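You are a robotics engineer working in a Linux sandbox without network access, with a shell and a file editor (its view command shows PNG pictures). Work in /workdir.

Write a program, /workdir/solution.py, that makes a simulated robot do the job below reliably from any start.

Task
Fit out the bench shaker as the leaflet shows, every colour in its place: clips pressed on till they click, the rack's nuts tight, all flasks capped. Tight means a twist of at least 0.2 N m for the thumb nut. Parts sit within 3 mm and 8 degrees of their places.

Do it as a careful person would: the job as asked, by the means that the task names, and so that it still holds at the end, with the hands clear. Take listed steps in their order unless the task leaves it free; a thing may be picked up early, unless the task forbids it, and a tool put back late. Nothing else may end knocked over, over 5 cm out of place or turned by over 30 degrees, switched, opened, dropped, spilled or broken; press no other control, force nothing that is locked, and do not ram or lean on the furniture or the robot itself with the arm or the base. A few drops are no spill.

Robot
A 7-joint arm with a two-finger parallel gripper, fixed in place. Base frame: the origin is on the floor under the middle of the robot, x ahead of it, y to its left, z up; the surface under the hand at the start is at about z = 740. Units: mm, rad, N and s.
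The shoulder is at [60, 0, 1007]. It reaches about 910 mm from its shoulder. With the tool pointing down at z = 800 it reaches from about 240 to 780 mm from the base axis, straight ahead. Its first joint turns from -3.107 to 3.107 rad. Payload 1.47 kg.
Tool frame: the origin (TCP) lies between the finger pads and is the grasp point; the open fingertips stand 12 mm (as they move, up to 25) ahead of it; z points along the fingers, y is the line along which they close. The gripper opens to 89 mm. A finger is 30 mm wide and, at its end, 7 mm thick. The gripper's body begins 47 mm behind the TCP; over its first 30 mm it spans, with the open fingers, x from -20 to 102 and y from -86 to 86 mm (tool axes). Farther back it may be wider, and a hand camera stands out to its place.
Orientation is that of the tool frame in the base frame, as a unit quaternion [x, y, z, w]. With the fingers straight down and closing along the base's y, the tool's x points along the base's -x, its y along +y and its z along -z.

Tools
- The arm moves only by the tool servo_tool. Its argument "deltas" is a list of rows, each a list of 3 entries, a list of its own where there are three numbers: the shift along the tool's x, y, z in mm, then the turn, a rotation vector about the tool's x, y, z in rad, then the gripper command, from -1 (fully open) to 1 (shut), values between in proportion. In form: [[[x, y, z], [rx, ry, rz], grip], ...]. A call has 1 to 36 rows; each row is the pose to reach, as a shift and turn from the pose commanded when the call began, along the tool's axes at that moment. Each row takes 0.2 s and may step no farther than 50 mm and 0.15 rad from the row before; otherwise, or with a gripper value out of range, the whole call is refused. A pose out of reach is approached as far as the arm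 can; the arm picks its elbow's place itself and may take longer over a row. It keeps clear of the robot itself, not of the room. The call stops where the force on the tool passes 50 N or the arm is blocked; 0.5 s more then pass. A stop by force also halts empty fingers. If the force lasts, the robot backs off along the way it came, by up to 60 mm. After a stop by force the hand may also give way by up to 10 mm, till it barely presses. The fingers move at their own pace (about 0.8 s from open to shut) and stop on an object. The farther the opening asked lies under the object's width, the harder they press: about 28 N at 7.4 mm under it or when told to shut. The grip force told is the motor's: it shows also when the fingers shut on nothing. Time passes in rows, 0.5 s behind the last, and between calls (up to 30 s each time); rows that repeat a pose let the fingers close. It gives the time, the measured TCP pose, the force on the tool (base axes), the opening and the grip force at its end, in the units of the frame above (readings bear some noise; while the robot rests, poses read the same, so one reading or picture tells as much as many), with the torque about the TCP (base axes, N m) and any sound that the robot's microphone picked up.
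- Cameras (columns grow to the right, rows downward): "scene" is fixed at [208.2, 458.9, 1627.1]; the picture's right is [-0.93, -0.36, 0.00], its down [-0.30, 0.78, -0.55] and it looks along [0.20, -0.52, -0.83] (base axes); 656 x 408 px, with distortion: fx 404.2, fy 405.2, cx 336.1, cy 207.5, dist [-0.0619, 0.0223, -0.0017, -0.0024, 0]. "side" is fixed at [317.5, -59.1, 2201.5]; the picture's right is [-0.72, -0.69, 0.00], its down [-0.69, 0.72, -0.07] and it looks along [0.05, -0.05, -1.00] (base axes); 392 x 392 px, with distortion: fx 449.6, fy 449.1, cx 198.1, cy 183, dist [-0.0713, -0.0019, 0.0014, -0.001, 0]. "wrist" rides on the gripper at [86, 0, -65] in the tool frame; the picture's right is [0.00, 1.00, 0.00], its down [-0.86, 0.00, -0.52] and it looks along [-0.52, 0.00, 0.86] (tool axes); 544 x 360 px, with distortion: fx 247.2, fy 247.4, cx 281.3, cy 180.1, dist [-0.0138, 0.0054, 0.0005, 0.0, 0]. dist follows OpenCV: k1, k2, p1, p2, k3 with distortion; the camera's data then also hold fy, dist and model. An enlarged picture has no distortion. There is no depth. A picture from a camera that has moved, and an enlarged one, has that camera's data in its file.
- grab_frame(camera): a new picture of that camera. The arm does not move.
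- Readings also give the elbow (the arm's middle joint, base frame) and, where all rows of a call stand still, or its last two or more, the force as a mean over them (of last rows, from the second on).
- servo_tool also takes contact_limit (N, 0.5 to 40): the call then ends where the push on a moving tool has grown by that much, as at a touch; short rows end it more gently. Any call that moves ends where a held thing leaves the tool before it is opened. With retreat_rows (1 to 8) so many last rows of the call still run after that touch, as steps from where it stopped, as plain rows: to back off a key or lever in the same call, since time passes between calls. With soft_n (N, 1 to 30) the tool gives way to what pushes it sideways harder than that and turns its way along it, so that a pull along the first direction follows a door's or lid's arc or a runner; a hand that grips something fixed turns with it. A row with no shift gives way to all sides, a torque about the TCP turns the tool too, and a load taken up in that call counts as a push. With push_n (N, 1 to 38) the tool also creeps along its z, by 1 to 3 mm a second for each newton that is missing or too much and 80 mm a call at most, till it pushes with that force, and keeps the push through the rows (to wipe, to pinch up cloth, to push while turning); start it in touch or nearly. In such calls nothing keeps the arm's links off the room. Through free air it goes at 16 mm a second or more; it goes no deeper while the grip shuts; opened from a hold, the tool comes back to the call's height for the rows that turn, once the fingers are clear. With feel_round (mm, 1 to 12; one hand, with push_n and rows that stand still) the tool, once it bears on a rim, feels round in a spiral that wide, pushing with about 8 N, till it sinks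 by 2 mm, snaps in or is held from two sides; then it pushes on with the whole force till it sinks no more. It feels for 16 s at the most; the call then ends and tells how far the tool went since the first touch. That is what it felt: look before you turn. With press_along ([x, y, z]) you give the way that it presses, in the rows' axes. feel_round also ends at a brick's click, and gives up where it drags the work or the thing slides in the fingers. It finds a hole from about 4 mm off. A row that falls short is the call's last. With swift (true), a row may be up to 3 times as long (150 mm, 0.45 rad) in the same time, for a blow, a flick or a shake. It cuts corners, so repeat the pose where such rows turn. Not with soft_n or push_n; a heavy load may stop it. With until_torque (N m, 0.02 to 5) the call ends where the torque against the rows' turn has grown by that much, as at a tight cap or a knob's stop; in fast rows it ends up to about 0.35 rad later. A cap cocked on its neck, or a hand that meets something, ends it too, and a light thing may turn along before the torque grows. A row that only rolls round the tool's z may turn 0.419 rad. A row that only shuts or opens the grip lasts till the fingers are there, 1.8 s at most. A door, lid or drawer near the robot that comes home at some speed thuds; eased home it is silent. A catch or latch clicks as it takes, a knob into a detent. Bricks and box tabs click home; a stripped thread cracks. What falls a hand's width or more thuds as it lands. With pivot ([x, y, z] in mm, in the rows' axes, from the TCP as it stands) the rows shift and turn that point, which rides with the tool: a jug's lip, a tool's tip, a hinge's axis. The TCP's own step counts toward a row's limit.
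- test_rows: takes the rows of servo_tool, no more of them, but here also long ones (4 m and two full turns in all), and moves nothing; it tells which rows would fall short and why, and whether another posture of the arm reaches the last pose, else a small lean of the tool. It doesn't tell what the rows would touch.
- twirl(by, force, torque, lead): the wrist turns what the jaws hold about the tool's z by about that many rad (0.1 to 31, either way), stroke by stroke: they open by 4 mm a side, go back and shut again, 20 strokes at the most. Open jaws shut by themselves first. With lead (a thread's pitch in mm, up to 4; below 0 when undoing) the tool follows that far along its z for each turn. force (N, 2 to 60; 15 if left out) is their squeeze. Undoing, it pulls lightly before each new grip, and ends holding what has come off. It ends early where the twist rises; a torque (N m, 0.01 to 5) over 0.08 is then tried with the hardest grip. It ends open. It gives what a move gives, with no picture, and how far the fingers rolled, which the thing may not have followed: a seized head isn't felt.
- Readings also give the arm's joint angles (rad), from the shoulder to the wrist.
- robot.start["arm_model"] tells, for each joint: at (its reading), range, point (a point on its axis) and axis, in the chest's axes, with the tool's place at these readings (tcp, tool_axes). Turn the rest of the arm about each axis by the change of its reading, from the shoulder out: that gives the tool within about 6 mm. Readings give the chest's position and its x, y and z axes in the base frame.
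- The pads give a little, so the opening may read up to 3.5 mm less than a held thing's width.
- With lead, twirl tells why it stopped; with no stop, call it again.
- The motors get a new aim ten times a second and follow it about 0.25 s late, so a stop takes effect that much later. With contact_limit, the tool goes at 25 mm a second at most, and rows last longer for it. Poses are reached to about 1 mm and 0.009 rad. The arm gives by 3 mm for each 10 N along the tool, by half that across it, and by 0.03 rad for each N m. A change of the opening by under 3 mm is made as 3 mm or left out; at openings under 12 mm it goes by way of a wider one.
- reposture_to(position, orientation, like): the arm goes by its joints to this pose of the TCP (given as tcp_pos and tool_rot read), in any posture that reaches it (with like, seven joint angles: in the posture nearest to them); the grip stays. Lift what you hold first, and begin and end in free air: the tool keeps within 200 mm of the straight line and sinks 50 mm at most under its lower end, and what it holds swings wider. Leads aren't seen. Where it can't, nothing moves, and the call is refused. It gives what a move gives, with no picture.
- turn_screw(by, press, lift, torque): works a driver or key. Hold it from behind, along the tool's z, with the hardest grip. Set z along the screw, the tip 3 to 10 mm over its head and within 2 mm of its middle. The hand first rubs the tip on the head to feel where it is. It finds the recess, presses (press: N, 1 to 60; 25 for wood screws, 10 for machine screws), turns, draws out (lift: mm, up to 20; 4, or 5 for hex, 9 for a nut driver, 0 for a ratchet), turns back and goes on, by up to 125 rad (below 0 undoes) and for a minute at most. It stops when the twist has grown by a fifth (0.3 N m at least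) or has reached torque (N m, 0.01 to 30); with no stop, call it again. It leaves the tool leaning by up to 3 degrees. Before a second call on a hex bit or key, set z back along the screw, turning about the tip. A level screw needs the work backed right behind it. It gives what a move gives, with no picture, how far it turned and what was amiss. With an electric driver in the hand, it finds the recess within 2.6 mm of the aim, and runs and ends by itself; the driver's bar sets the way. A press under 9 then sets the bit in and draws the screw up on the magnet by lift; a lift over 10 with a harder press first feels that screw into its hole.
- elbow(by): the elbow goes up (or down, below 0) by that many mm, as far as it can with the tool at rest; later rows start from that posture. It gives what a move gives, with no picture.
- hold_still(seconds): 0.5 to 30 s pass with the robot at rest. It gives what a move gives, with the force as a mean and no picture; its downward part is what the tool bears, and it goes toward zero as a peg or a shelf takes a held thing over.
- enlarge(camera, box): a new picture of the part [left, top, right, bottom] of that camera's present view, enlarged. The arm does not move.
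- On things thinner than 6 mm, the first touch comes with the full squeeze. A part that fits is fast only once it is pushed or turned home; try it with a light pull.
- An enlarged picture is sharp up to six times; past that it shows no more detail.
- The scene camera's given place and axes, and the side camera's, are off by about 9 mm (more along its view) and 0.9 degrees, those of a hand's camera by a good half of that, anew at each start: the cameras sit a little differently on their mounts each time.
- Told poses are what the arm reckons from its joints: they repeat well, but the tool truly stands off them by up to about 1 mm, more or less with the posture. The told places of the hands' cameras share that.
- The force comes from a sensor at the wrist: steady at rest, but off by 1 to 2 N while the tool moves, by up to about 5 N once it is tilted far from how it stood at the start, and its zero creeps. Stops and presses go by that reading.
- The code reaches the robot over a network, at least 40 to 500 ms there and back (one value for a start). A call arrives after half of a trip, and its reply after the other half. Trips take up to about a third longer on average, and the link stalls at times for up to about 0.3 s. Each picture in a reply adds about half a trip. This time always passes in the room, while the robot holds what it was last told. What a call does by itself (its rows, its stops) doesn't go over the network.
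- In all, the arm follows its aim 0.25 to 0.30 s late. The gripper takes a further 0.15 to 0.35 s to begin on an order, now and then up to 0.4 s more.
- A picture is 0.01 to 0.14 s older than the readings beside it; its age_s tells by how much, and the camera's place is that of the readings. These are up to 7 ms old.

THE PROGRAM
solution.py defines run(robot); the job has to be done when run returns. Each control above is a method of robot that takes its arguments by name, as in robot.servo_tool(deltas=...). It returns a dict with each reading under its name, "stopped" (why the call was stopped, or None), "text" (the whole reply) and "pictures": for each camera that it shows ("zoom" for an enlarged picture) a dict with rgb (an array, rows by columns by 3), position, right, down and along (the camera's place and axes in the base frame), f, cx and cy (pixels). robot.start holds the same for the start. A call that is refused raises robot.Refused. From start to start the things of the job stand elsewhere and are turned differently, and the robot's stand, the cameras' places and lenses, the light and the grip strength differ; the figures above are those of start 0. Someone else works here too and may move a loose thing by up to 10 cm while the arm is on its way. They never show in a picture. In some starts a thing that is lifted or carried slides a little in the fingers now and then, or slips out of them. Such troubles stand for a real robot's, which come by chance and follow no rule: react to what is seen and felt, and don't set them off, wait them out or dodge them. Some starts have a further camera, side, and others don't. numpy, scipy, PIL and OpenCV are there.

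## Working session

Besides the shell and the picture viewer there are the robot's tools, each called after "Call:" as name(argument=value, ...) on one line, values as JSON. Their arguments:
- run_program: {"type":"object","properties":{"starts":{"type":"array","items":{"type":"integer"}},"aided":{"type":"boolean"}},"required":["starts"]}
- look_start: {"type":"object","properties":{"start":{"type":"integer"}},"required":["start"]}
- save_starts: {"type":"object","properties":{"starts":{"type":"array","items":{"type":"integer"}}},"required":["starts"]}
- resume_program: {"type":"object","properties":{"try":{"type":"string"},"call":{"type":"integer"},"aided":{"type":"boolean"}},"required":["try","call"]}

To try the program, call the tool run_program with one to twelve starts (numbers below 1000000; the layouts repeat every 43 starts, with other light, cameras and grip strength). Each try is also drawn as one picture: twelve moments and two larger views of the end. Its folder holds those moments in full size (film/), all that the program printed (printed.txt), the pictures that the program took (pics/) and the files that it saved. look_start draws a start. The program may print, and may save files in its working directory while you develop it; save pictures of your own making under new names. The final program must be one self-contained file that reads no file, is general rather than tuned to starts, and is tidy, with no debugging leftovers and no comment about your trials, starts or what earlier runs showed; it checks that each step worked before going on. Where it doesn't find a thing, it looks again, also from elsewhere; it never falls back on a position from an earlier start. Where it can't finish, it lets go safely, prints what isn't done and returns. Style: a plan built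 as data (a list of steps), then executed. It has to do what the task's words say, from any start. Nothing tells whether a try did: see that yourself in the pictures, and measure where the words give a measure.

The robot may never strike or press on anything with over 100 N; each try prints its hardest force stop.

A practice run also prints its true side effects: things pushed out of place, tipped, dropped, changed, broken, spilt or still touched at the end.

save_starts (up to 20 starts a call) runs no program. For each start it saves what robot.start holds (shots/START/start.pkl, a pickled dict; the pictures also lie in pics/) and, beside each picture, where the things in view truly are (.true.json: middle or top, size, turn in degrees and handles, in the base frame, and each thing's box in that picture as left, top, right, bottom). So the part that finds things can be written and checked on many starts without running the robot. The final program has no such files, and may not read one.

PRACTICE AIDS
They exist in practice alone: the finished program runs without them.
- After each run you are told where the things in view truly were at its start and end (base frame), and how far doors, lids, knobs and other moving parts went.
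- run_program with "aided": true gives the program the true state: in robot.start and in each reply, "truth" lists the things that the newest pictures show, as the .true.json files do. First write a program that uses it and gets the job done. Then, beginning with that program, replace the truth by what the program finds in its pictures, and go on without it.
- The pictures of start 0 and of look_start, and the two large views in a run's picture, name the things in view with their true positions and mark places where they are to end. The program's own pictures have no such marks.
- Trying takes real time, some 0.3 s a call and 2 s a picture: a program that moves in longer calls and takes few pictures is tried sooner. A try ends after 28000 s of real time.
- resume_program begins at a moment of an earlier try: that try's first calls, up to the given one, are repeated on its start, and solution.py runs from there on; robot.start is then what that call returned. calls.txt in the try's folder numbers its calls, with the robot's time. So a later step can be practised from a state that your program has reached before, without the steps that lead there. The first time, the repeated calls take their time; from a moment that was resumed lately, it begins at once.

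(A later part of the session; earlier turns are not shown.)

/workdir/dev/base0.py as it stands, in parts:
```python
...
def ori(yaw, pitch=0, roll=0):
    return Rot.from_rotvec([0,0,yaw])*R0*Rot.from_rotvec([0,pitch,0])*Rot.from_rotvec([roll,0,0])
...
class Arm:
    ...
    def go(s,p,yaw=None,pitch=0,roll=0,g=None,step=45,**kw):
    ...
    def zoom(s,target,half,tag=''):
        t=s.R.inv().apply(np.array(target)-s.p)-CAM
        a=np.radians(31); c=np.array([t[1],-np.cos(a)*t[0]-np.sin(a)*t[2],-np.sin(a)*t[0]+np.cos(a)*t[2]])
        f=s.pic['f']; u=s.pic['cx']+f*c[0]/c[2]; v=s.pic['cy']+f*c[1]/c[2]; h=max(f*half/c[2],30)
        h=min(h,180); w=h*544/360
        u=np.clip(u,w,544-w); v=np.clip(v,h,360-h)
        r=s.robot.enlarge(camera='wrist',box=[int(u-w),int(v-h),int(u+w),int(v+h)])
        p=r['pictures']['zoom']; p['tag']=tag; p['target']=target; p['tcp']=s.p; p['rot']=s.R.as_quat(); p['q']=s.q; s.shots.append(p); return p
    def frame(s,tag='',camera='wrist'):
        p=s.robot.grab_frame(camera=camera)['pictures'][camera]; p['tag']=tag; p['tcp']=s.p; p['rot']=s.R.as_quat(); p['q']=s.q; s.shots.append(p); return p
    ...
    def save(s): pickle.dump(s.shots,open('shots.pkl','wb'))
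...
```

View /tmp/a.png

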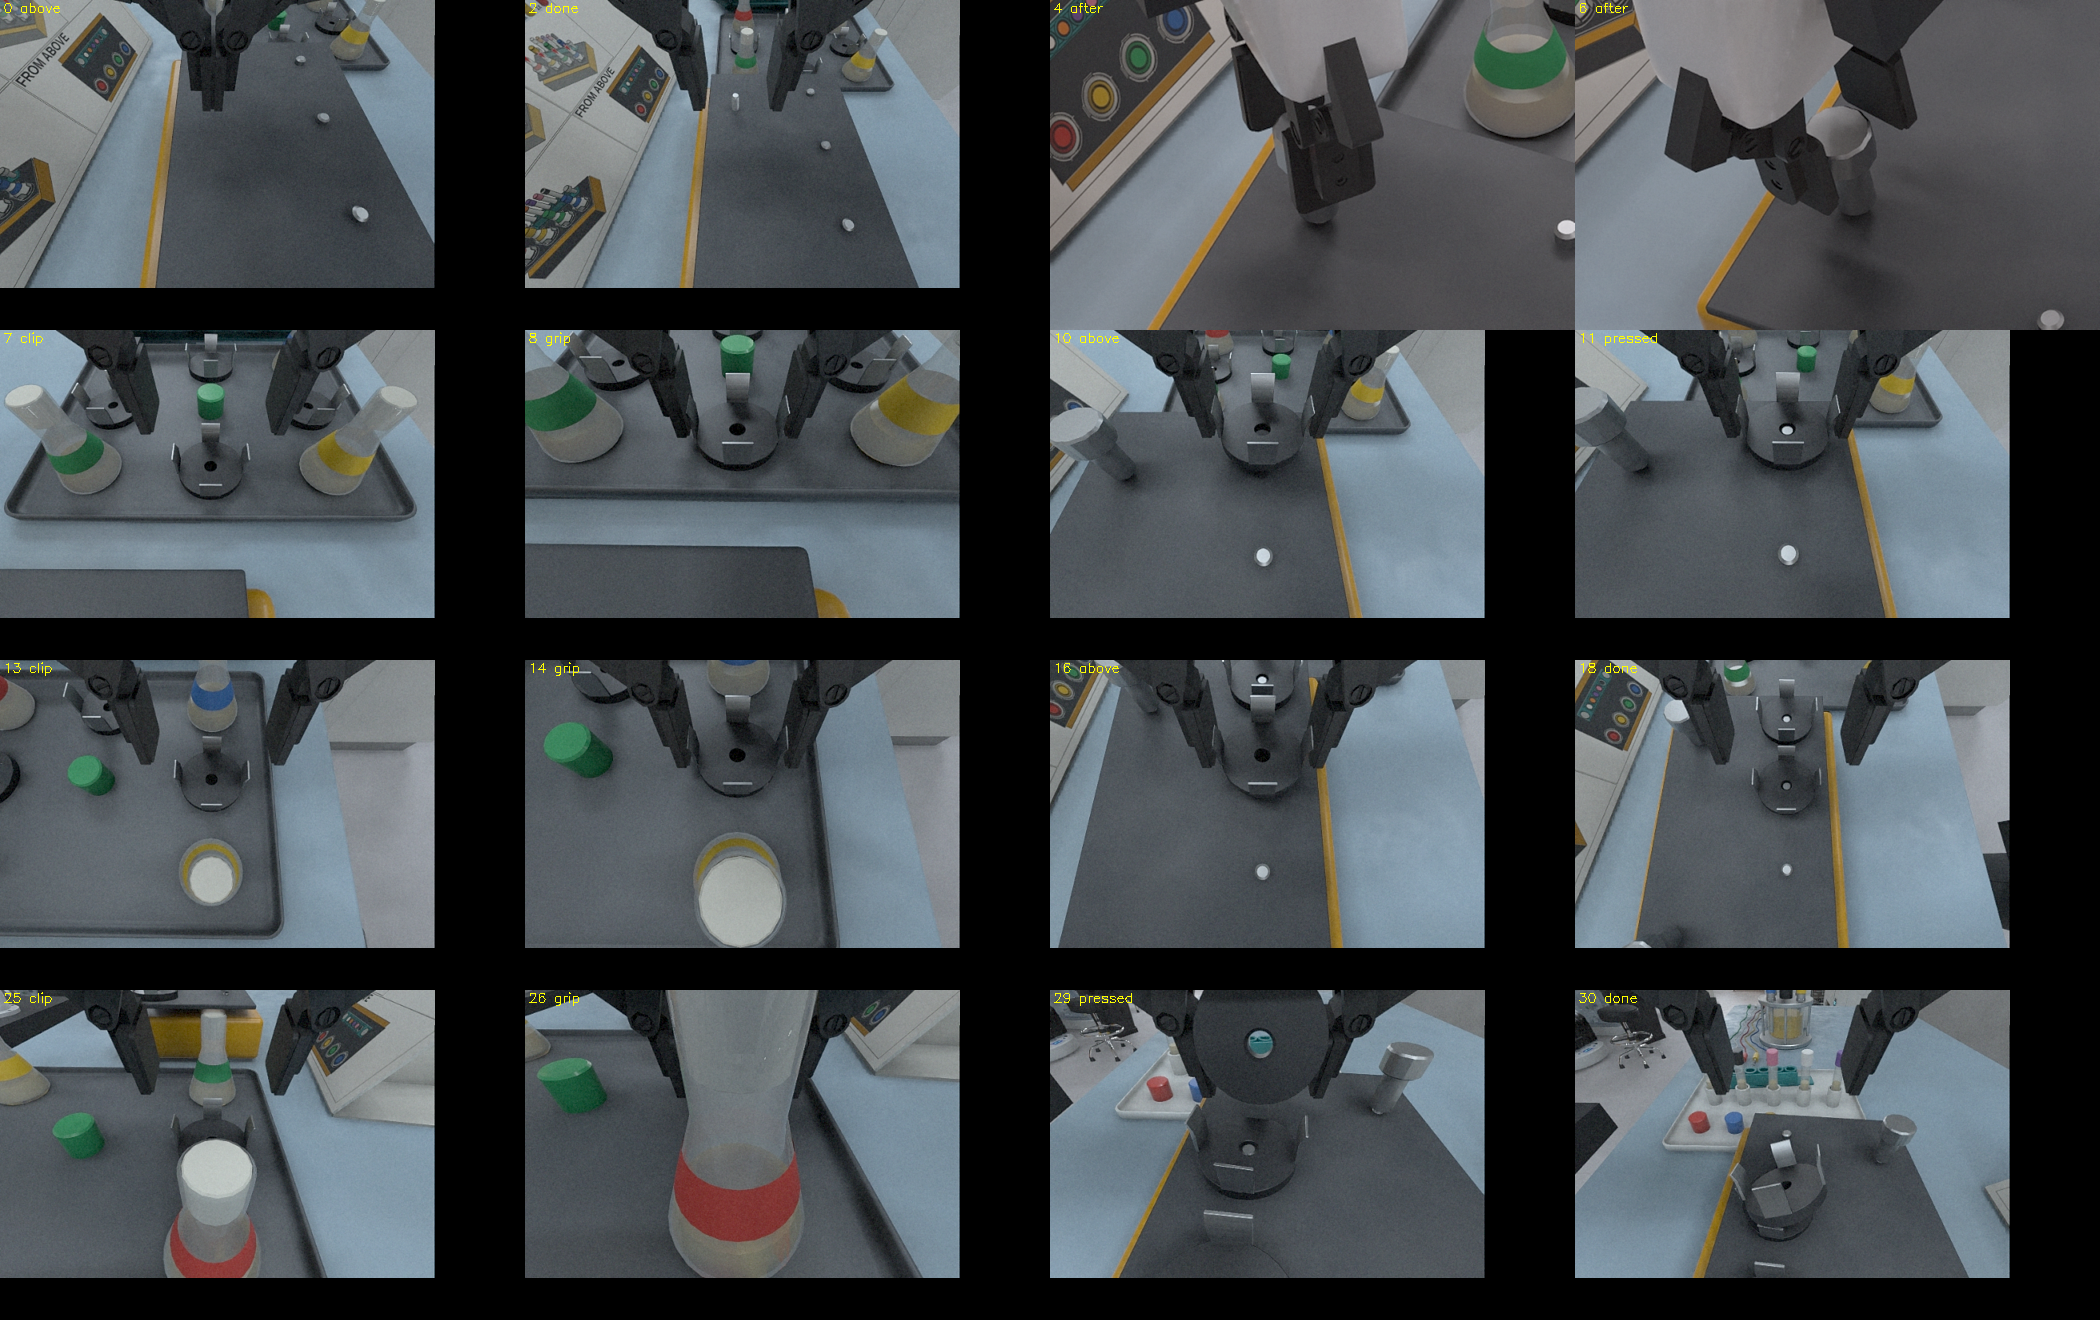

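```bash
mkdir -p /workdir/dev/src; cd /workdir; cat > dev/ex5.py <<'E'
def reach_ok(p,R,lim=632):
    z=R.apply([0,0,1]); d=np.array([60,0,1007.])-(np.array(p)-247*z); ax=d@z; return np.hypot(ax,np.sqrt(max(d@d-ax*ax,0))-76)<lim
def run(robot):
    import time
    a=Arm(robot); D=np.radians; S=np.array([60.,0])
    import builtins; 
    T={}
    for t in robot.start['truth']: T.setdefault(t['name'],[]).append(t)
    yb=D(45*round(T['shaker tube rack'][0]['yaw']/45)); U=np.array([np.cos(yb),np.sin(yb)]); V=np.array([-U[1],U[0]])
    az=lambda p: np.arctan2(p[1],p[0]-60)
    e=lambda y: np.array([np.cos(y),np.sin(y)])
    def box(tag,b=[90,0,454,240]):
        r=robot.enlarge(camera='wrist',box=b); p=r['pictures']['zoom']; p['tag']=tag; p['tcp']=a.p; p['rot']=a.R.as_quat(); p['q']=a.q; p['truth']=r.get('truth'); a.shots.append(p); return p
    C=np.array(T['pink culture tube'][0]['centre'][:2])+60*U-315*V
    a.go([*a.p[:2],1130])
    a.go([*(S+340*e(D(10))),1130],D(30)); a.frame('wide')
    if yb==0:
        print(robot.test_rows(deltas=[[[0,0,100],[0,0,0],-1],[[-600,0,100],[0,0,0],-1],[[0,0,0],[0,0,1.5],-1],[[0,0,0],[0,0,0],-1]]))
        print(robot.test_rows(deltas=[[[0,0,100],[0,0,0],-1]]))
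    for psi,pitch,z,back in [(40,-15,985,70),(110,20,990,-30),(180,25,1000,0),(180,0,930,0),(250,0,970,20),(320,-15,985,70)]:
        yaw=az(C)+D(psi); a.go([*(C-30*U-back*e(yaw)),z],yaw,D(pitch)); a.frame('cal')
    yaw=yb-D(30); yaw=az(C)-D(20); a.go([*(C-120*U+20*V),1040],yaw,D(-15)); a.frame('leaf'); a.zoom([*(C+200*U-90*V),800],110,'leaf')
    def hover(t,w,h,yaw,half):
        c=np.array([*t['centre'][:2],t['foot_top_z'][1]])
        for pitch,y in [(0,yaw)]+[(D(k),az(c)+np.pi) for k in (10,20,30,40,50,58)]:
            R=ori(y,pitch); p=c+[0,0,h]-R.apply([0,0,22])
            if reach_ok(p,R) and reach_ok(p+[0,0,60],R): break
        a.go([*a.p[:2],max(a.p[2],p[2]+30,885)],a.yaw(),a.pitch,g=1-2*w/88.8) if a.p[2]<880 else None
        a.go([*p[:2],max(p[2],885)],y,pitch,g=1-2*w/88.8); a.pitch=pitch
        if p[2]<885: a.go(p,y,pitch)
        q=a.zoom(c-[0,0,10],half,'hover '+t['name']); q['thing']=t; q['opening']=w
    for side in (-1,1):
        c=C-60*U+side*315*V; r=np.linalg.norm(c-S); c=S+(c-S)*min(1,600/r)
        a.go([*a.p[:2],1010] if np.linalg.norm(a.p[:2]-S)<600 else [*(S+550*e(az(a.p))),1010],a.yaw())
        for psi in (270,90):
            yaw=az(c)+D(psi); a.go([*(c-64*e(yaw)),1010],yaw); box('tray')
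        a.pitch=0
        if side<0:
            f=[np.array(T[k+' taped flask'][0]['centre'][:2]) for k in ('yellow','green','red','blue')]
            for i,yw in ((0,90),(1,180),(3,180)):
                hover(dict(name='clip',centre=list((f[i]+f[(i+1)%4])/2),foot_top_z=[744,771]),72,75,yb+D(yw),55)
            hover(T['green slip cap'][0],44,70,yb+D(150),35)
            for k in ('yellow','red'): hover(T[k+' taped flask'][0],40,30,yb+D(150),50)
        else:
            hover(T['shaker tube rack'][0],44,90,yb+D(180),130)
            for k in ('white','black','purple'): hover(T[k+' culture tube'][0],36,30,yb+D(90),30)
            for t in T['thumb nut']: hover(t,40,45,yb+D(270),35)
            hover(T['red slip cap'][0],44,60,yb+D(270),35)
    a.shots[0]['truth']=robot.start['truth']; a.shots[0]['bench']=(C,yb)
    a.save()
E
sed 's/^        print(.go.,np.round.*/        if np.linalg.norm(s.p-p)>4: print("SHORT",p,s.p,s.q)/' dev/base0.py > /tmp/b.py; cat /tmp/b.py dev/ex5.py > solution.py
```

```text
(no output)
```

Call:
run_program(starts=[26,10,3,15], aided=true)

```text
start 26: the program ran to its end; ended at 120 s after 74 calls; force stops 0; side effects: none; picture: runs/010_start26/film.png
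truly, at the start (base frame, mm): shaker tube rack middle [292.0, 556.0, 760.0], turned 45.0 degrees; white culture tube middle [383.0, 545.0, 794.0], turned -45.0 degrees; orange culture tube middle [264.0, 426.0, 794.0], turned -45.0 degrees; purple culture tube middle [422.0, 585.0, 794.0], turned -45.0 degrees; pink culture tube middle [343.0, 506.0, 794.0], turned -45.0 degrees; black culture tube middle [303.0, 466.0, 794.0], turned -45.0 degrees; red taped flask middle [918.0, 79.0, 784.0], turned -45.0 degrees; red slip cap middle [312.0, 373.0, 756.0], turned -45.0 degrees; yellow taped flask middle [659.0, 41.0, 784.0], turned -45.0 degrees; yellow slip cap middle [393.0, 453.0, 756.0], turned -45.0 degrees; green taped flask middle [808.0, 189.0, 784.0], turned -45.0 degrees; green slip cap middle [788.0, 60.0, 756.0], turned -45.0 degrees; blue taped flask middle [769.0, -69.0, 784.0], turned -45.0 degrees; blue slip cap middle [352.0, 413.0, 756.0], turned -45.0 degrees; thumb nut middle [438.0, 498.0, 765.0], turned -45.0 degrees; thumb nut middle [477.0, 538.0, 765.0], turned -45.0 degrees
truly, at the end (base frame, mm): shaker tube rack middle [292.0, 556.0, 760.0], turned 45.0 degrees; white culture tube middle [383.0, 545.0, 794.0], turned -45.0 degrees; orange culture tube middle [264.0, 426.0, 794.0], turned -45.0 degrees; purple culture tube middle [422.0, 585.0, 794.0], turned -45.0 degrees; pink culture tube middle [343.0, 506.0, 794.0], turned -45.0 degrees; black culture tube middle [303.0, 466.0, 794.0], turned -45.0 degrees; red taped flask middle [918.0, 79.0, 784.0], turned -45.0 degrees; red slip cap middle [312.0, 373.0, 756.0], turned -45.0 degrees; yellow taped flask middle [659.0, 41.0, 784.0], turned -45.0 degrees; yellow slip cap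 middle [393.0, 453.0, 756.0], turned -45.0 degrees; green taped flask middle [808.0, 189.0, 784.0], turned -45.0 degrees; green slip cap middle [788.0, 60.0, 756.0], turned -45.0 degrees; blue taped flask middle [769.0, -69.0, 784.0], turned -45.0 degrees; blue slip cap middle [352.0, 413.0, 756.0], turned -45.0 degrees; thumb nut middle [438.0, 498.0, 765.0], turned -45.0 degrees; thumb nut middle [477.0, 538.0, 765.0], turned -45.0 degrees

start 10: the program ran to its end; ended at 124 s after 75 calls; force stops 0; side effects: none; picture: runs/010_start10/film.png
truly, at the start (base frame, mm): shaker tube rack middle [444.0, 177.0, 760.0], turned 1.0 degrees; white culture tube middle [502.0, 106.0, 794.0], turned -89.0 degrees; orange culture tube middle [334.0, 102.0, 794.0], turned -89.0 degrees; purple culture tube middle [558.0, 108.0, 794.0], turned -89.0 degrees; pink culture tube middle [446.0, 105.0, 794.0], turned -89.0 degrees; black culture tube middle [390.0, 104.0, 794.0], turned -89.0 degrees; red taped flask middle [555.0, -593.0, 784.0], turned -90.0 degrees; red slip cap middle [331.0, 30.0, 756.0], turned -89.0 degrees; yellow taped flask middle [345.0, -437.0, 784.0], turned -90.0 degrees; yellow slip cap middle [445.0, 33.0, 756.0], turned -89.0 degrees; green taped flask middle [555.0, -437.0, 784.0], turned -90.0 degrees; green slip cap middle [450.0, -515.0, 756.0], turned -90.0 degrees; blue taped flask middle [345.0, -593.0, 784.0], turned -90.0 degrees; blue slip cap middle [388.0, 31.0, 756.0], turned -89.0 degrees; thumb nut middle [509.0, 34.0, 765.0], turned -89.0 degrees; thumb nut middle [565.0, 36.0, 765.0], turned -89.0 degrees
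truly, at the end (base frame, mm): shaker tube rack middle [444.0, 177.0, 760.0], turned 1.0 degrees; white culture tube middle [502.0, 106.0, 794.0], turned -89.0 degrees; orange culture tube middle [334.0, 102.0, 794.0], turned -89.0 degrees; purple culture tube middle [558.0, 108.0, 794.0], turned -89.0 degrees; pink culture tube middle [446.0, 105.0, 794.0], turned -89.0 degrees; black culture tube middle [390.0, 104.0, 794.0], turned -89.0 degrees; red taped flask middle [555.0, -593.0, 784.0], turned -90.0 degrees; red slip cap middle [331.0, 30.0, 756.0], turned -89.0 degrees; yellow taped flask middle [345.0, -437.0, 784.0], turned -90.0 degrees; yellow slip cap middle [445.0, 33.0, 756.0], turned -89.0 degrees; green taped flask middle [555.0, -437.0, 784.0], turned -90.0 degrees; green slip cap middle [450.0, -515.0, 756.0], turned -90.0 degrees; blue taped flask middle [345.0, -593.0, 784.0], turned -90.0 degrees; blue slip cap middle [388.0, 31.0, 756.0], turned -89.0 degrees; thumb nut middle [509.0, 34.0, 765.0], turned -89.0 degrees; thumb nut middle [565.0, 36.0, 765.0], turned -89.0 degrees
9.0, 'tilt': 0, 'foot_top_z': [744.0, 787.0]}], 'pictures': {}}
{'stopped': None, 'text': 'every row is in reach', 'every row is in reach': '', 'truth': [{'name': 'shaker tube rack', 'centre': [444.0, 177.0, 760.0], 'size': [212.0, 34.0, 33.0], 'yaw': 1.0, 'tilt': 0, 'foot_top_z': [744.0, 777.0]}, {'name': 'white culture tube', 'centre': [502.0, 106.0, 794.0], 'size': [19.0, 19.0, 100.0], 'yaw': -89.0, 'tilt': 0, 'foot_top_z': [744.0, 844.0]}, {'name': 'orange culture tube', 'centre': [334.0, 102.0, 794.0], 'size': [19.0, 19.0, 100.0], 'yaw': -89.0, 'tilt': 0, 'foot_top_z': [744.0, 844.0]}, {'name': 'purple culture tube', 'centre': [558.0, 108.0, 794.0], 'size': [19.0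, 19.0, 100.0], 'yaw': -89.0, 'tilt': 0, 'foot_top_z': [744.0, 844.0]}, {'name': 'pink culture tube', 'centre': [446.0, 105.0, 794.0], 'size': [19.0, 19.0, 100.0], 'yaw': -89.0, 'tilt': 0, 'foot_top_z': [744.0, 844.0]}, {'name': 'black culture tube', 'centre': [390.0, 104.0, 794.0], 'size': [19.0, 19.0, 100.0], 'yaw': -89.0, 'tilt': 0, 'foot_top_z': [744.0, 844.0]}, {'name': 'red taped flask', 'centre': [555.0, -593.0, 784.0], 'size': [51.0, 51.0, 80.0], 'yaw': -90.0, 'tilt': 0, 'foot_top_z': [744.0, 824.0]}, {'name': 'red slip cap', 'centre': [331.0, 30.0, 756.0], 'size': [29.0, 29.0, 25.0], 'yaw': -89.0, 'tilt': 0, 'foot_top_z': [744.0, 769.0]}, {'name': 'yellow taped flask', 'centre': [345.0, -437.0, 784.0], 'size': [51.0, 51.0, 80.0], 'yaw': -90.0, 'tilt': 0, 'foot_top_z': [744.0, 824.0]}, {'name': 'yellow slip cap', 'centre': [445.0, 33.0, 756.0], 'size': [29.0, 29.0, 25.0], 'yaw': -89.0, 'tilt': 0, 'foot_top_z': [744.0, 769.0]}, {'name': 'green taped flask', 'centre': [555.0, -437.0, 784.0], 'size': [51.0, 51.0, 80.0], 'yaw': -90.0, 'tilt': 0, 'foot_top_z': [744.0, 824.0]}, {'name': 'green slip cap', 'centre': [450.0, -515.0, 756.0], 'size': [29.0, 29.0, 25.0], 'yaw': -90.0, 'tilt': 0, 'foot_top_z': [744.0, 769.0]}, {'name': 'blue taped flask', 'centre': [345.0, -593.0, 784.0], 'size': [51.0, 51.0, 80.0], 'yaw': -90.0, 'tilt': 0, 'foot_top_z': [744.0, 824.0]}, {'name': 'blue slip cap', 'centre': [388.0, 31.0, 756.0], 'size': [29.0, 29.0, 25.0], 'yaw': -89.0, 'tilt': 0, 'foot_top_z': [744.0, 769.0]}, {'name': 'thumb nut', 'centre': [509.0, 34.0, 765.0], 'size': [26.0, 26.0, 43.0], 'yaw': -89.0, 'tilt': 0, 'foot_top_z': [744.0, 787.0]}, {'name': 'thumb nut', 'centre': [565.0, 36.0, 765.0], 'size': [26.0, 26.0, 43.0], 'yaw': -89.0, 'tilt': 0, 'foot_top_z': [744.0, 787.0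]}], 'pictures': {}}

start 3: the program ran to its end; ended at 106 s after 74 calls; force stops 0; side effects: none; picture: runs/010_start3/film.png
truly, at the start (base frame, mm): shaker tube rack middle [157.0, 696.0, 760.0], turned 43.0 degrees; white culture tube middle [247.0, 682.0, 794.0], turned -47.0 degrees; orange culture tube middle [125.0, 567.0, 794.0], turned -47.0 degrees; purple culture tube middle [288.0, 721.0, 794.0], turned -47.0 degrees; pink culture tube middle [206.0, 644.0, 794.0], turned -47.0 degrees; black culture tube middle [166.0, 605.0, 794.0], turned -47.0 degrees; red taped flask middle [776.0, 220.0, 784.0], turned -45.0 degrees; red slip cap middle [172.0, 512.0, 756.0], turned -47.0 degrees; yellow taped flask middle [518.0, 182.0, 784.0], turned -45.0 degrees; yellow slip cap middle [254.0, 590.0, 756.0], turned -47.0 degrees; green taped flask middle [666.0, 331.0, 784.0], turned -45.0 degrees; green slip cap middle [647.0, 201.0, 756.0], turned -45.0 degrees; blue taped flask middle [628.0, 72.0, 784.0], turned -45.0 degrees; blue slip cap middle [213.0, 551.0, 756.0], turned -47.0 degrees; thumb nut middle [301.0, 634.0, 765.0], turned -47.0 degrees; thumb nut middle [342.0, 673.0, 765.0], turned -47.0 degrees
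truly, at the end (base frame, mm): shaker tube rack middle [157.0, 696.0, 760.0], turned 43.0 degrees; white culture tube middle [247.0, 682.0, 794.0], turned -47.0 degrees; orange culture tube middle [125.0, 567.0, 794.0], turned -47.0 degrees; purple culture tube middle [288.0, 721.0, 794.0], turned -47.0 degrees; pink culture tube middle [206.0, 644.0, 794.0], turned -47.0 degrees; black culture tube middle [166.0, 605.0, 794.0], turned -47.0 degrees; red taped flask middle [776.0, 220.0, 784.0], turned -45.0 degrees; red slip cap middle [172.0, 512.0, 756.0], turned -47.0 degrees; yellow taped flask middle [518.0, 182.0, 784.0], turned -45.0 degrees; yellow slip cap middle [254.0, 590.0, 756.0], turned -47.0 degrees; green taped flask middle [644.0, 309.0, 784.0], turned -44.0 degrees; green slip cap middle [647.0, 201.0, 756.0], turned -45.0 degrees; blue taped flask middle [628.0, 72.0, 784.0], turned -45.0 degrees; blue slip cap middle [213.0, 551.0, 756.0], turned -47.0 degrees; thumb nut middle [301.0, 634.0, 765.0], turned -47.0 degrees; thumb nut middle [342.0, 673.0, 765.0], turned -47.0 degrees

start 15: the program ran to its end; ended at 128 s after 77 calls; force stops 0; side effects: none; picture: runs/010_start15/film.png
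truly, at the start (base frame, mm): shaker tube rack middle [500.0, 187.0, 760.0], turned 0.0 degrees; white culture tube middle [556.0, 115.0, 794.0], turned -90.0 degrees; orange culture tube middle [388.0, 115.0, 794.0], turned -90.0 degrees; purple culture tube middle [612.0, 115.0, 794.0], turned -90.0 degrees; pink culture tube middle [500.0, 115.0, 794.0], turned -90.0 degrees; black culture tube middle [444.0, 115.0, 794.0], turned -90.0 degrees; red taped flask middle [587.0, -593.0, 784.0], turned -90.0 degrees; red slip cap middle [384.0, 43.0, 756.0], turned -90.0 degrees; yellow taped flask middle [377.0, -438.0, 784.0], turned -90.0 degrees; yellow slip cap middle [498.0, 43.0, 756.0], turned -90.0 degrees; green taped flask middle [587.0, -437.0, 784.0], turned -90.0 degrees; green slip cap middle [482.0, -516.0, 756.0], turned -90.0 degrees; blue taped flask middle [377.0, -594.0, 784.0], turned -90.0 degrees; blue slip cap middle [441.0, 43.0, 756.0], turned -90.0 degrees; thumb nut middle [562.0, 43.0, 765.0], turned -90.0 degrees; thumb nut middle [618.0, 43.0, 765.0], turned -90.0 degrees
truly, at the end (base frame, mm): shaker tube rack middle [500.0, 187.0, 760.0], turned 0.0 degrees; white culture tube middle [556.0, 115.0, 794.0], turned -90.0 degrees; orange culture tube middle [388.0, 115.0, 794.0], turned -90.0 degrees; purple culture tube middle [612.0, 115.0, 794.0], turned -90.0 degrees; pink culture tube middle [500.0, 115.0, 794.0], turned -90.0 degrees; black culture tube middle [444.0, 115.0, 794.0], turned -90.0 degrees; red taped flask middle [587.0, -593.0, 784.0], turned -90.0 degrees; red slip cap middle [384.0, 43.0, 756.0], turned -90.0 degrees; yellow taped flask middle [377.0, -438.0, 784.0], turned -90.0 degrees; yellow slip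 cap middle [498.0, 43.0, 756.0], turned -90.0 degrees; green taped flask middle [587.0, -437.0, 784.0], turned -90.0 degrees; green slip cap middle [482.0, -516.0, 756.0], turned -90.0 degrees; blue taped flask middle [377.0, -594.0, 784.0], turned -90.0 degrees; blue slip cap middle [441.0, 43.0, 756.0], turned -90.0 degrees; thumb nut middle [562.0, 43.0, 765.0], turned -90.0 degrees; thumb nut middle [618.0, 43.0, 765.0], turned -90.0 degrees
0.0, 'tilt': 0, 'foot_top_z': [744.0, 787.0]}], 'pictures': {}}
{'stopped': None, 'text': 'every row is in reach', 'every row is in reach': '', 'truth': [{'name': 'shaker tube rack', 'centre': [500.0, 187.0, 760.0], 'size': [212.0, 34.0, 33.0], 'yaw': 0.0, 'tilt': 0, 'foot_top_z': [744.0, 777.0]}, {'name': 'white culture tube', 'centre': [556.0, 115.0, 794.0], 'size': [19.0, 19.0, 100.0], 'yaw': -90.0, 'tilt': 0, 'foot_top_z': [744.0, 844.0]}, {'name': 'orange culture tube', 'centre': [388.0, 115.0, 794.0], 'size': [19.0, 19.0, 100.0], 'yaw': -90.0, 'tilt': 0, 'foot_top_z': [744.0, 844.0]}, {'name': 'purple culture tube', 'centre': [612.0, 115.0, 794.0], 'size': [19.0, 19.0, 100.0], 'yaw': -90.0, 'tilt': 0, 'foot_top_z': [744.0, 844.0]}, {'name': 'pink culture tube', 'centre': [500.0, 115.0, 794.0], 'size': [19.0, 19.0, 100.0], 'yaw': -90.0, 'tilt': 0, 'foot_top_z': [744.0, 844.0]}, {'name': 'black culture tube', 'centre': [444.0, 115.0, 794.0], 'size': [19.0, 19.0, 100.0], 'yaw': -90.0, 'tilt': 0, 'foot_top_z': [744.0, 844.0]}, {'name': 'red taped flask', 'centre': [587.0, -593.0, 784.0], 'size': [51.0, 51.0, 80.0], 'yaw': -90.0, 'tilt': 0, 'foot_top_z': [744.0, 824.0]}, {'name': 'red slip cap', 'centre': [384.0, 43.0, 756.0], 'size': [29.0, 29.0, 25.0], 'yaw': -90.0, 'tilt': 0, 'foot_top_z': [744.0, 769.0]}, {'name': 'yellow taped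 flask', 'centre': [377.0, -438.0, 784.0], 'size': [51.0, 51.0, 80.0], 'yaw': -90.0, 'tilt': 0, 'foot_top_z': [744.0, 824.0]}, {'name': 'yellow slip cap', 'centre': [498.0, 43.0, 756.0], 'size': [29.0, 29.0, 25.0], 'yaw': -90.0, 'tilt': 0, 'foot_top_z': [744.0, 769.0]}, {'name': 'green taped flask', 'centre': [587.0, -437.0, 784.0], 'size': [51.0, 51.0, 80.0], 'yaw': -90.0, 'tilt': 0, 'foot_top_z': [744.0, 824.0]}, {'name': 'green slip cap', 'centre': [482.0, -516.0, 756.0], 'size': [29.0, 29.0, 25.0], 'yaw': -90.0, 'tilt': 0, 'foot_top_z': [744.0, 769.0]}, {'name': 'blue taped flask', 'centre': [377.0, -594.0, 784.0], 'size': [51.0, 51.0, 80.0], 'yaw': -90.0, 'tilt': 0, 'foot_top_z': [744.0, 824.0]}, {'name': 'blue slip cap', 'centre': [441.0, 43.0, 756.0], 'size': [29.0, 29.0, 25.0], 'yaw': -90.0, 'tilt': 0, 'foot_top_z': [744.0, 769.0]}, {'name': 'thumb nut', 'centre': [562.0, 43.0, 765.0], 'size': [26.0, 26.0, 43.0], 'yaw': -90.0, 'tilt': 0, 'foot_top_z': [744.0, 787.0]}, {'name': 'thumb nut', 'centre': [618.0, 43.0, 765.0], 'size': [26.0, 26.0, 43.0], 'yaw': -90.0, 'tilt': 0, 'foot_top_z': [744.0, 787.0]}], 'pictures': {}}
```

```bash
cd /workdir; ls -d runs/* | tail -4; for d in $(ls -d runs/* | tail -4); do cut -c1-1200 $d/printed.txt; ls -l --time-style=full-iso $d/calls.txt; done
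```

```text
runs/010_start10
runs/010_start15
runs/010_start26
runs/010_start3
{'stopped': None, 'text': 'would fall short: row 2, 3 (row 2: the arm is stretched; short by 263.0 mm and 0.0 rad; another posture of the arm reaches the last pose)', 'would fall short': 'row 2, 3 (row 2: the arm is stretched; short by 263.0 mm and 0.0 rad; another posture of the arm reaches the last pose)', 'truth': [{'name': 'shaker tube rack', 'centre': [444.0, 177.0, 760.0], 'size': [212.0, 34.0, 33.0], 'yaw': 1.0, 'tilt': 0, 'foot_top_z': [744.0, 777.0]}, {'name': 'white culture tube', 'centre': [502.0, 106.0, 794.0], 'size': [19.0, 19.0, 100.0], 'yaw': -89.0, 'tilt': 0, 'foot_top_z': [744.0, 844.0]}, {'name': 'orange culture tube', 'centre': [334.0, 102.0, 794.0], 'size': [19.0, 19.0, 100.0], 'yaw': -89.0, 'tilt': 0, 'foot_top_z': [744.0, 844.0]}, {'name': 'purple culture tube', 'centre': [558.0, 108.0, 794.0], 'size': [19.0, 19.0, 100.0], 'yaw': -89.0, 'tilt': 0, 'foot_top_z': [744.0, 844.0]}, {'name': 'pink culture tube', 'centre': [446.0, 105.0, 794.0], 'size': [19.0, 19.0, 100.0], 'yaw': -89.0, 'tilt': 0, 'foot_top_z': [744.0, 844.0]}, {'name': 'black culture tube', 'centre': [390.0, 104.0, 794.0], 'size': [19.0, 19.0, 100.0], 'yaw': -89.0, 'tilt': 0, 'foot_top_z': [744.0
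{'stopped': None, 'text': 'every row is in reach', 'every row is in reach': '', 'truth': [{'name': 'shaker tube rack', 'centre': [444.0, 177.0, 760.0], 'size': [212.0, 34.0, 33.0], 'yaw': 1.0, 'tilt': 0, 'foot_top_z': [744.0, 777.0]}, {'name': 'white culture tube', 'centre': [502.0, 106.0, 794.0], 'size': [19.0, 19.0, 100.0], 'yaw': -89.0, 'tilt': 0, 'foot_top_z': [744.0, 844.0]}, {'name': 'orange culture tube', 'centre': [334.0, 102.0, 794.0], 'size': [19.0, 19.0, 100.0], 'yaw': -89.0, 'tilt': 0, 'foot_top_z': [744.0, 844.0]}, {'name': 'purple culture tube', 'centre': [558.0, 108.0, 794.0], 'size': [19.0, 19.0, 100.0], 'yaw': -89.0, 'tilt': 0, 'foot_top_z': [744.0, 844.0]}, {'name': 'pink culture tube', 'centre': [446.0, 105.0, 794.0], 'size': [19.0, 19.0, 100.0], 'yaw': -89.0, 'tilt': 0, 'foot_top_z': [744.0, 844.0]}, {'name': 'black culture tube', 'centre': [390.0, 104.0, 794.0], 'size': [19.0, 19.0, 100.0], 'yaw': -89.0, 'tilt': 0, 'foot_top_z': [744.0, 844.0]}, {'name': 'red taped flask', 'centre': [555.0, -593.0, 784.0], 'size': [51.0, 51.0, 80.0], 'yaw': -90.0, 'tilt': 0, 'foot_top_z': [744.0, 824.0]}, {'name': 'red slip cap', 'centre': [331.0, 30.0, 756.0], 'size': [29.0, 2
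-rw-r--r-- 1 agent agent 1522 1970-01-01 00:00:00.000000000 +0000 runs/010_start10/calls.txt
{'stopped': None, 'text': 'would fall short: row 2, 3 (row 2: the arm is stretched; short by 263.0 mm and 0.0 rad; another posture of the arm reaches the last pose)', 'would fall short': 'row 2, 3 (row 2: the arm is stretched; short by 263.0 mm and 0.0 rad; another posture of the arm reaches the last pose)', 'truth': [{'name': 'shaker tube rack', 'centre': [500.0, 187.0, 760.0], 'size': [212.0, 34.0, 33.0], 'yaw': 0.0, 'tilt': 0, 'foot_top_z': [744.0, 777.0]}, {'name': 'white culture tube', 'centre': [556.0, 115.0, 794.0], 'size': [19.0, 19.0, 100.0], 'yaw': -90.0, 'tilt': 0, 'foot_top_z': [744.0, 844.0]}, {'name': 'orange culture tube', 'centre': [388.0, 115.0, 794.0], 'size': [19.0, 19.0, 100.0], 'yaw': -90.0, 'tilt': 0, 'foot_top_z': [744.0, 844.0]}, {'name': 'purple culture tube', 'centre': [612.0, 115.0, 794.0], 'size': [19.0, 19.0, 100.0], 'yaw': -90.0, 'tilt': 0, 'foot_top_z': [744.0, 844.0]}, {'name': 'pink culture tube', 'centre': [500.0, 115.0, 794.0], 'size': [19.0, 19.0, 100.0], 'yaw': -90.0, 'tilt': 0, 'foot_top_z': [744.0, 844.0]}, {'name': 'black culture tube', 'centre': [444.0, 115.0, 794.0], 'size': [19.0, 19.0, 100.0], 'yaw': -90.0, 'tilt': 0, 'foot_top_z': [744.0
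{'stopped': None, 'text': 'every row is in reach', 'every row is in reach': '', 'truth': [{'name': 'shaker tube rack', 'centre': [500.0, 187.0, 760.0], 'size': [212.0, 34.0, 33.0], 'yaw': 0.0, 'tilt': 0, 'foot_top_z': [744.0, 777.0]}, {'name': 'white culture tube', 'centre': [556.0, 115.0, 794.0], 'size': [19.0, 19.0, 100.0], 'yaw': -90.0, 'tilt': 0, 'foot_top_z': [744.0, 844.0]}, {'name': 'orange culture tube', 'centre': [388.0, 115.0, 794.0], 'size': [19.0, 19.0, 100.0], 'yaw': -90.0, 'tilt': 0, 'foot_top_z': [744.0, 844.0]}, {'name': 'purple culture tube', 'centre': [612.0, 115.0, 794.0], 'size': [19.0, 19.0, 100.0], 'yaw': -90.0, 'tilt': 0, 'foot_top_z': [744.0, 844.0]}, {'name': 'pink culture tube', 'centre': [500.0, 115.0, 794.0], 'size': [19.0, 19.0, 100.0], 'yaw': -90.0, 'tilt': 0, 'foot_top_z': [744.0, 844.0]}, {'name': 'black culture tube', 'centre': [444.0, 115.0, 794.0], 'size': [19.0, 19.0, 100.0], 'yaw': -90.0, 'tilt': 0, 'foot_top_z': [744.0, 844.0]}, {'name': 'red taped flask', 'centre': [587.0, -593.0, 784.0], 'size': [51.0, 51.0, 80.0], 'yaw': -90.0, 'tilt': 0, 'foot_top_z': [744.0, 824.0]}, {'name': 'red slip cap', 'centre': [384.0, 43.0, 756.0], 'size': [29.0, 2
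-rw-r--r-- 1 agent agent 1567 1970-01-01 00:00:00.000000000 +0000 runs/010_start15/calls.txt
-rw-r--r-- 1 agent agent 1503 1970-01-01 00:00:00.000000000 +0000 runs/010_start26/calls.txt
-rw-r--r-- 1 agent agent 1492 1970-01-01 00:00:00.000000000 +0000 runs/010_start3/calls.txt
```

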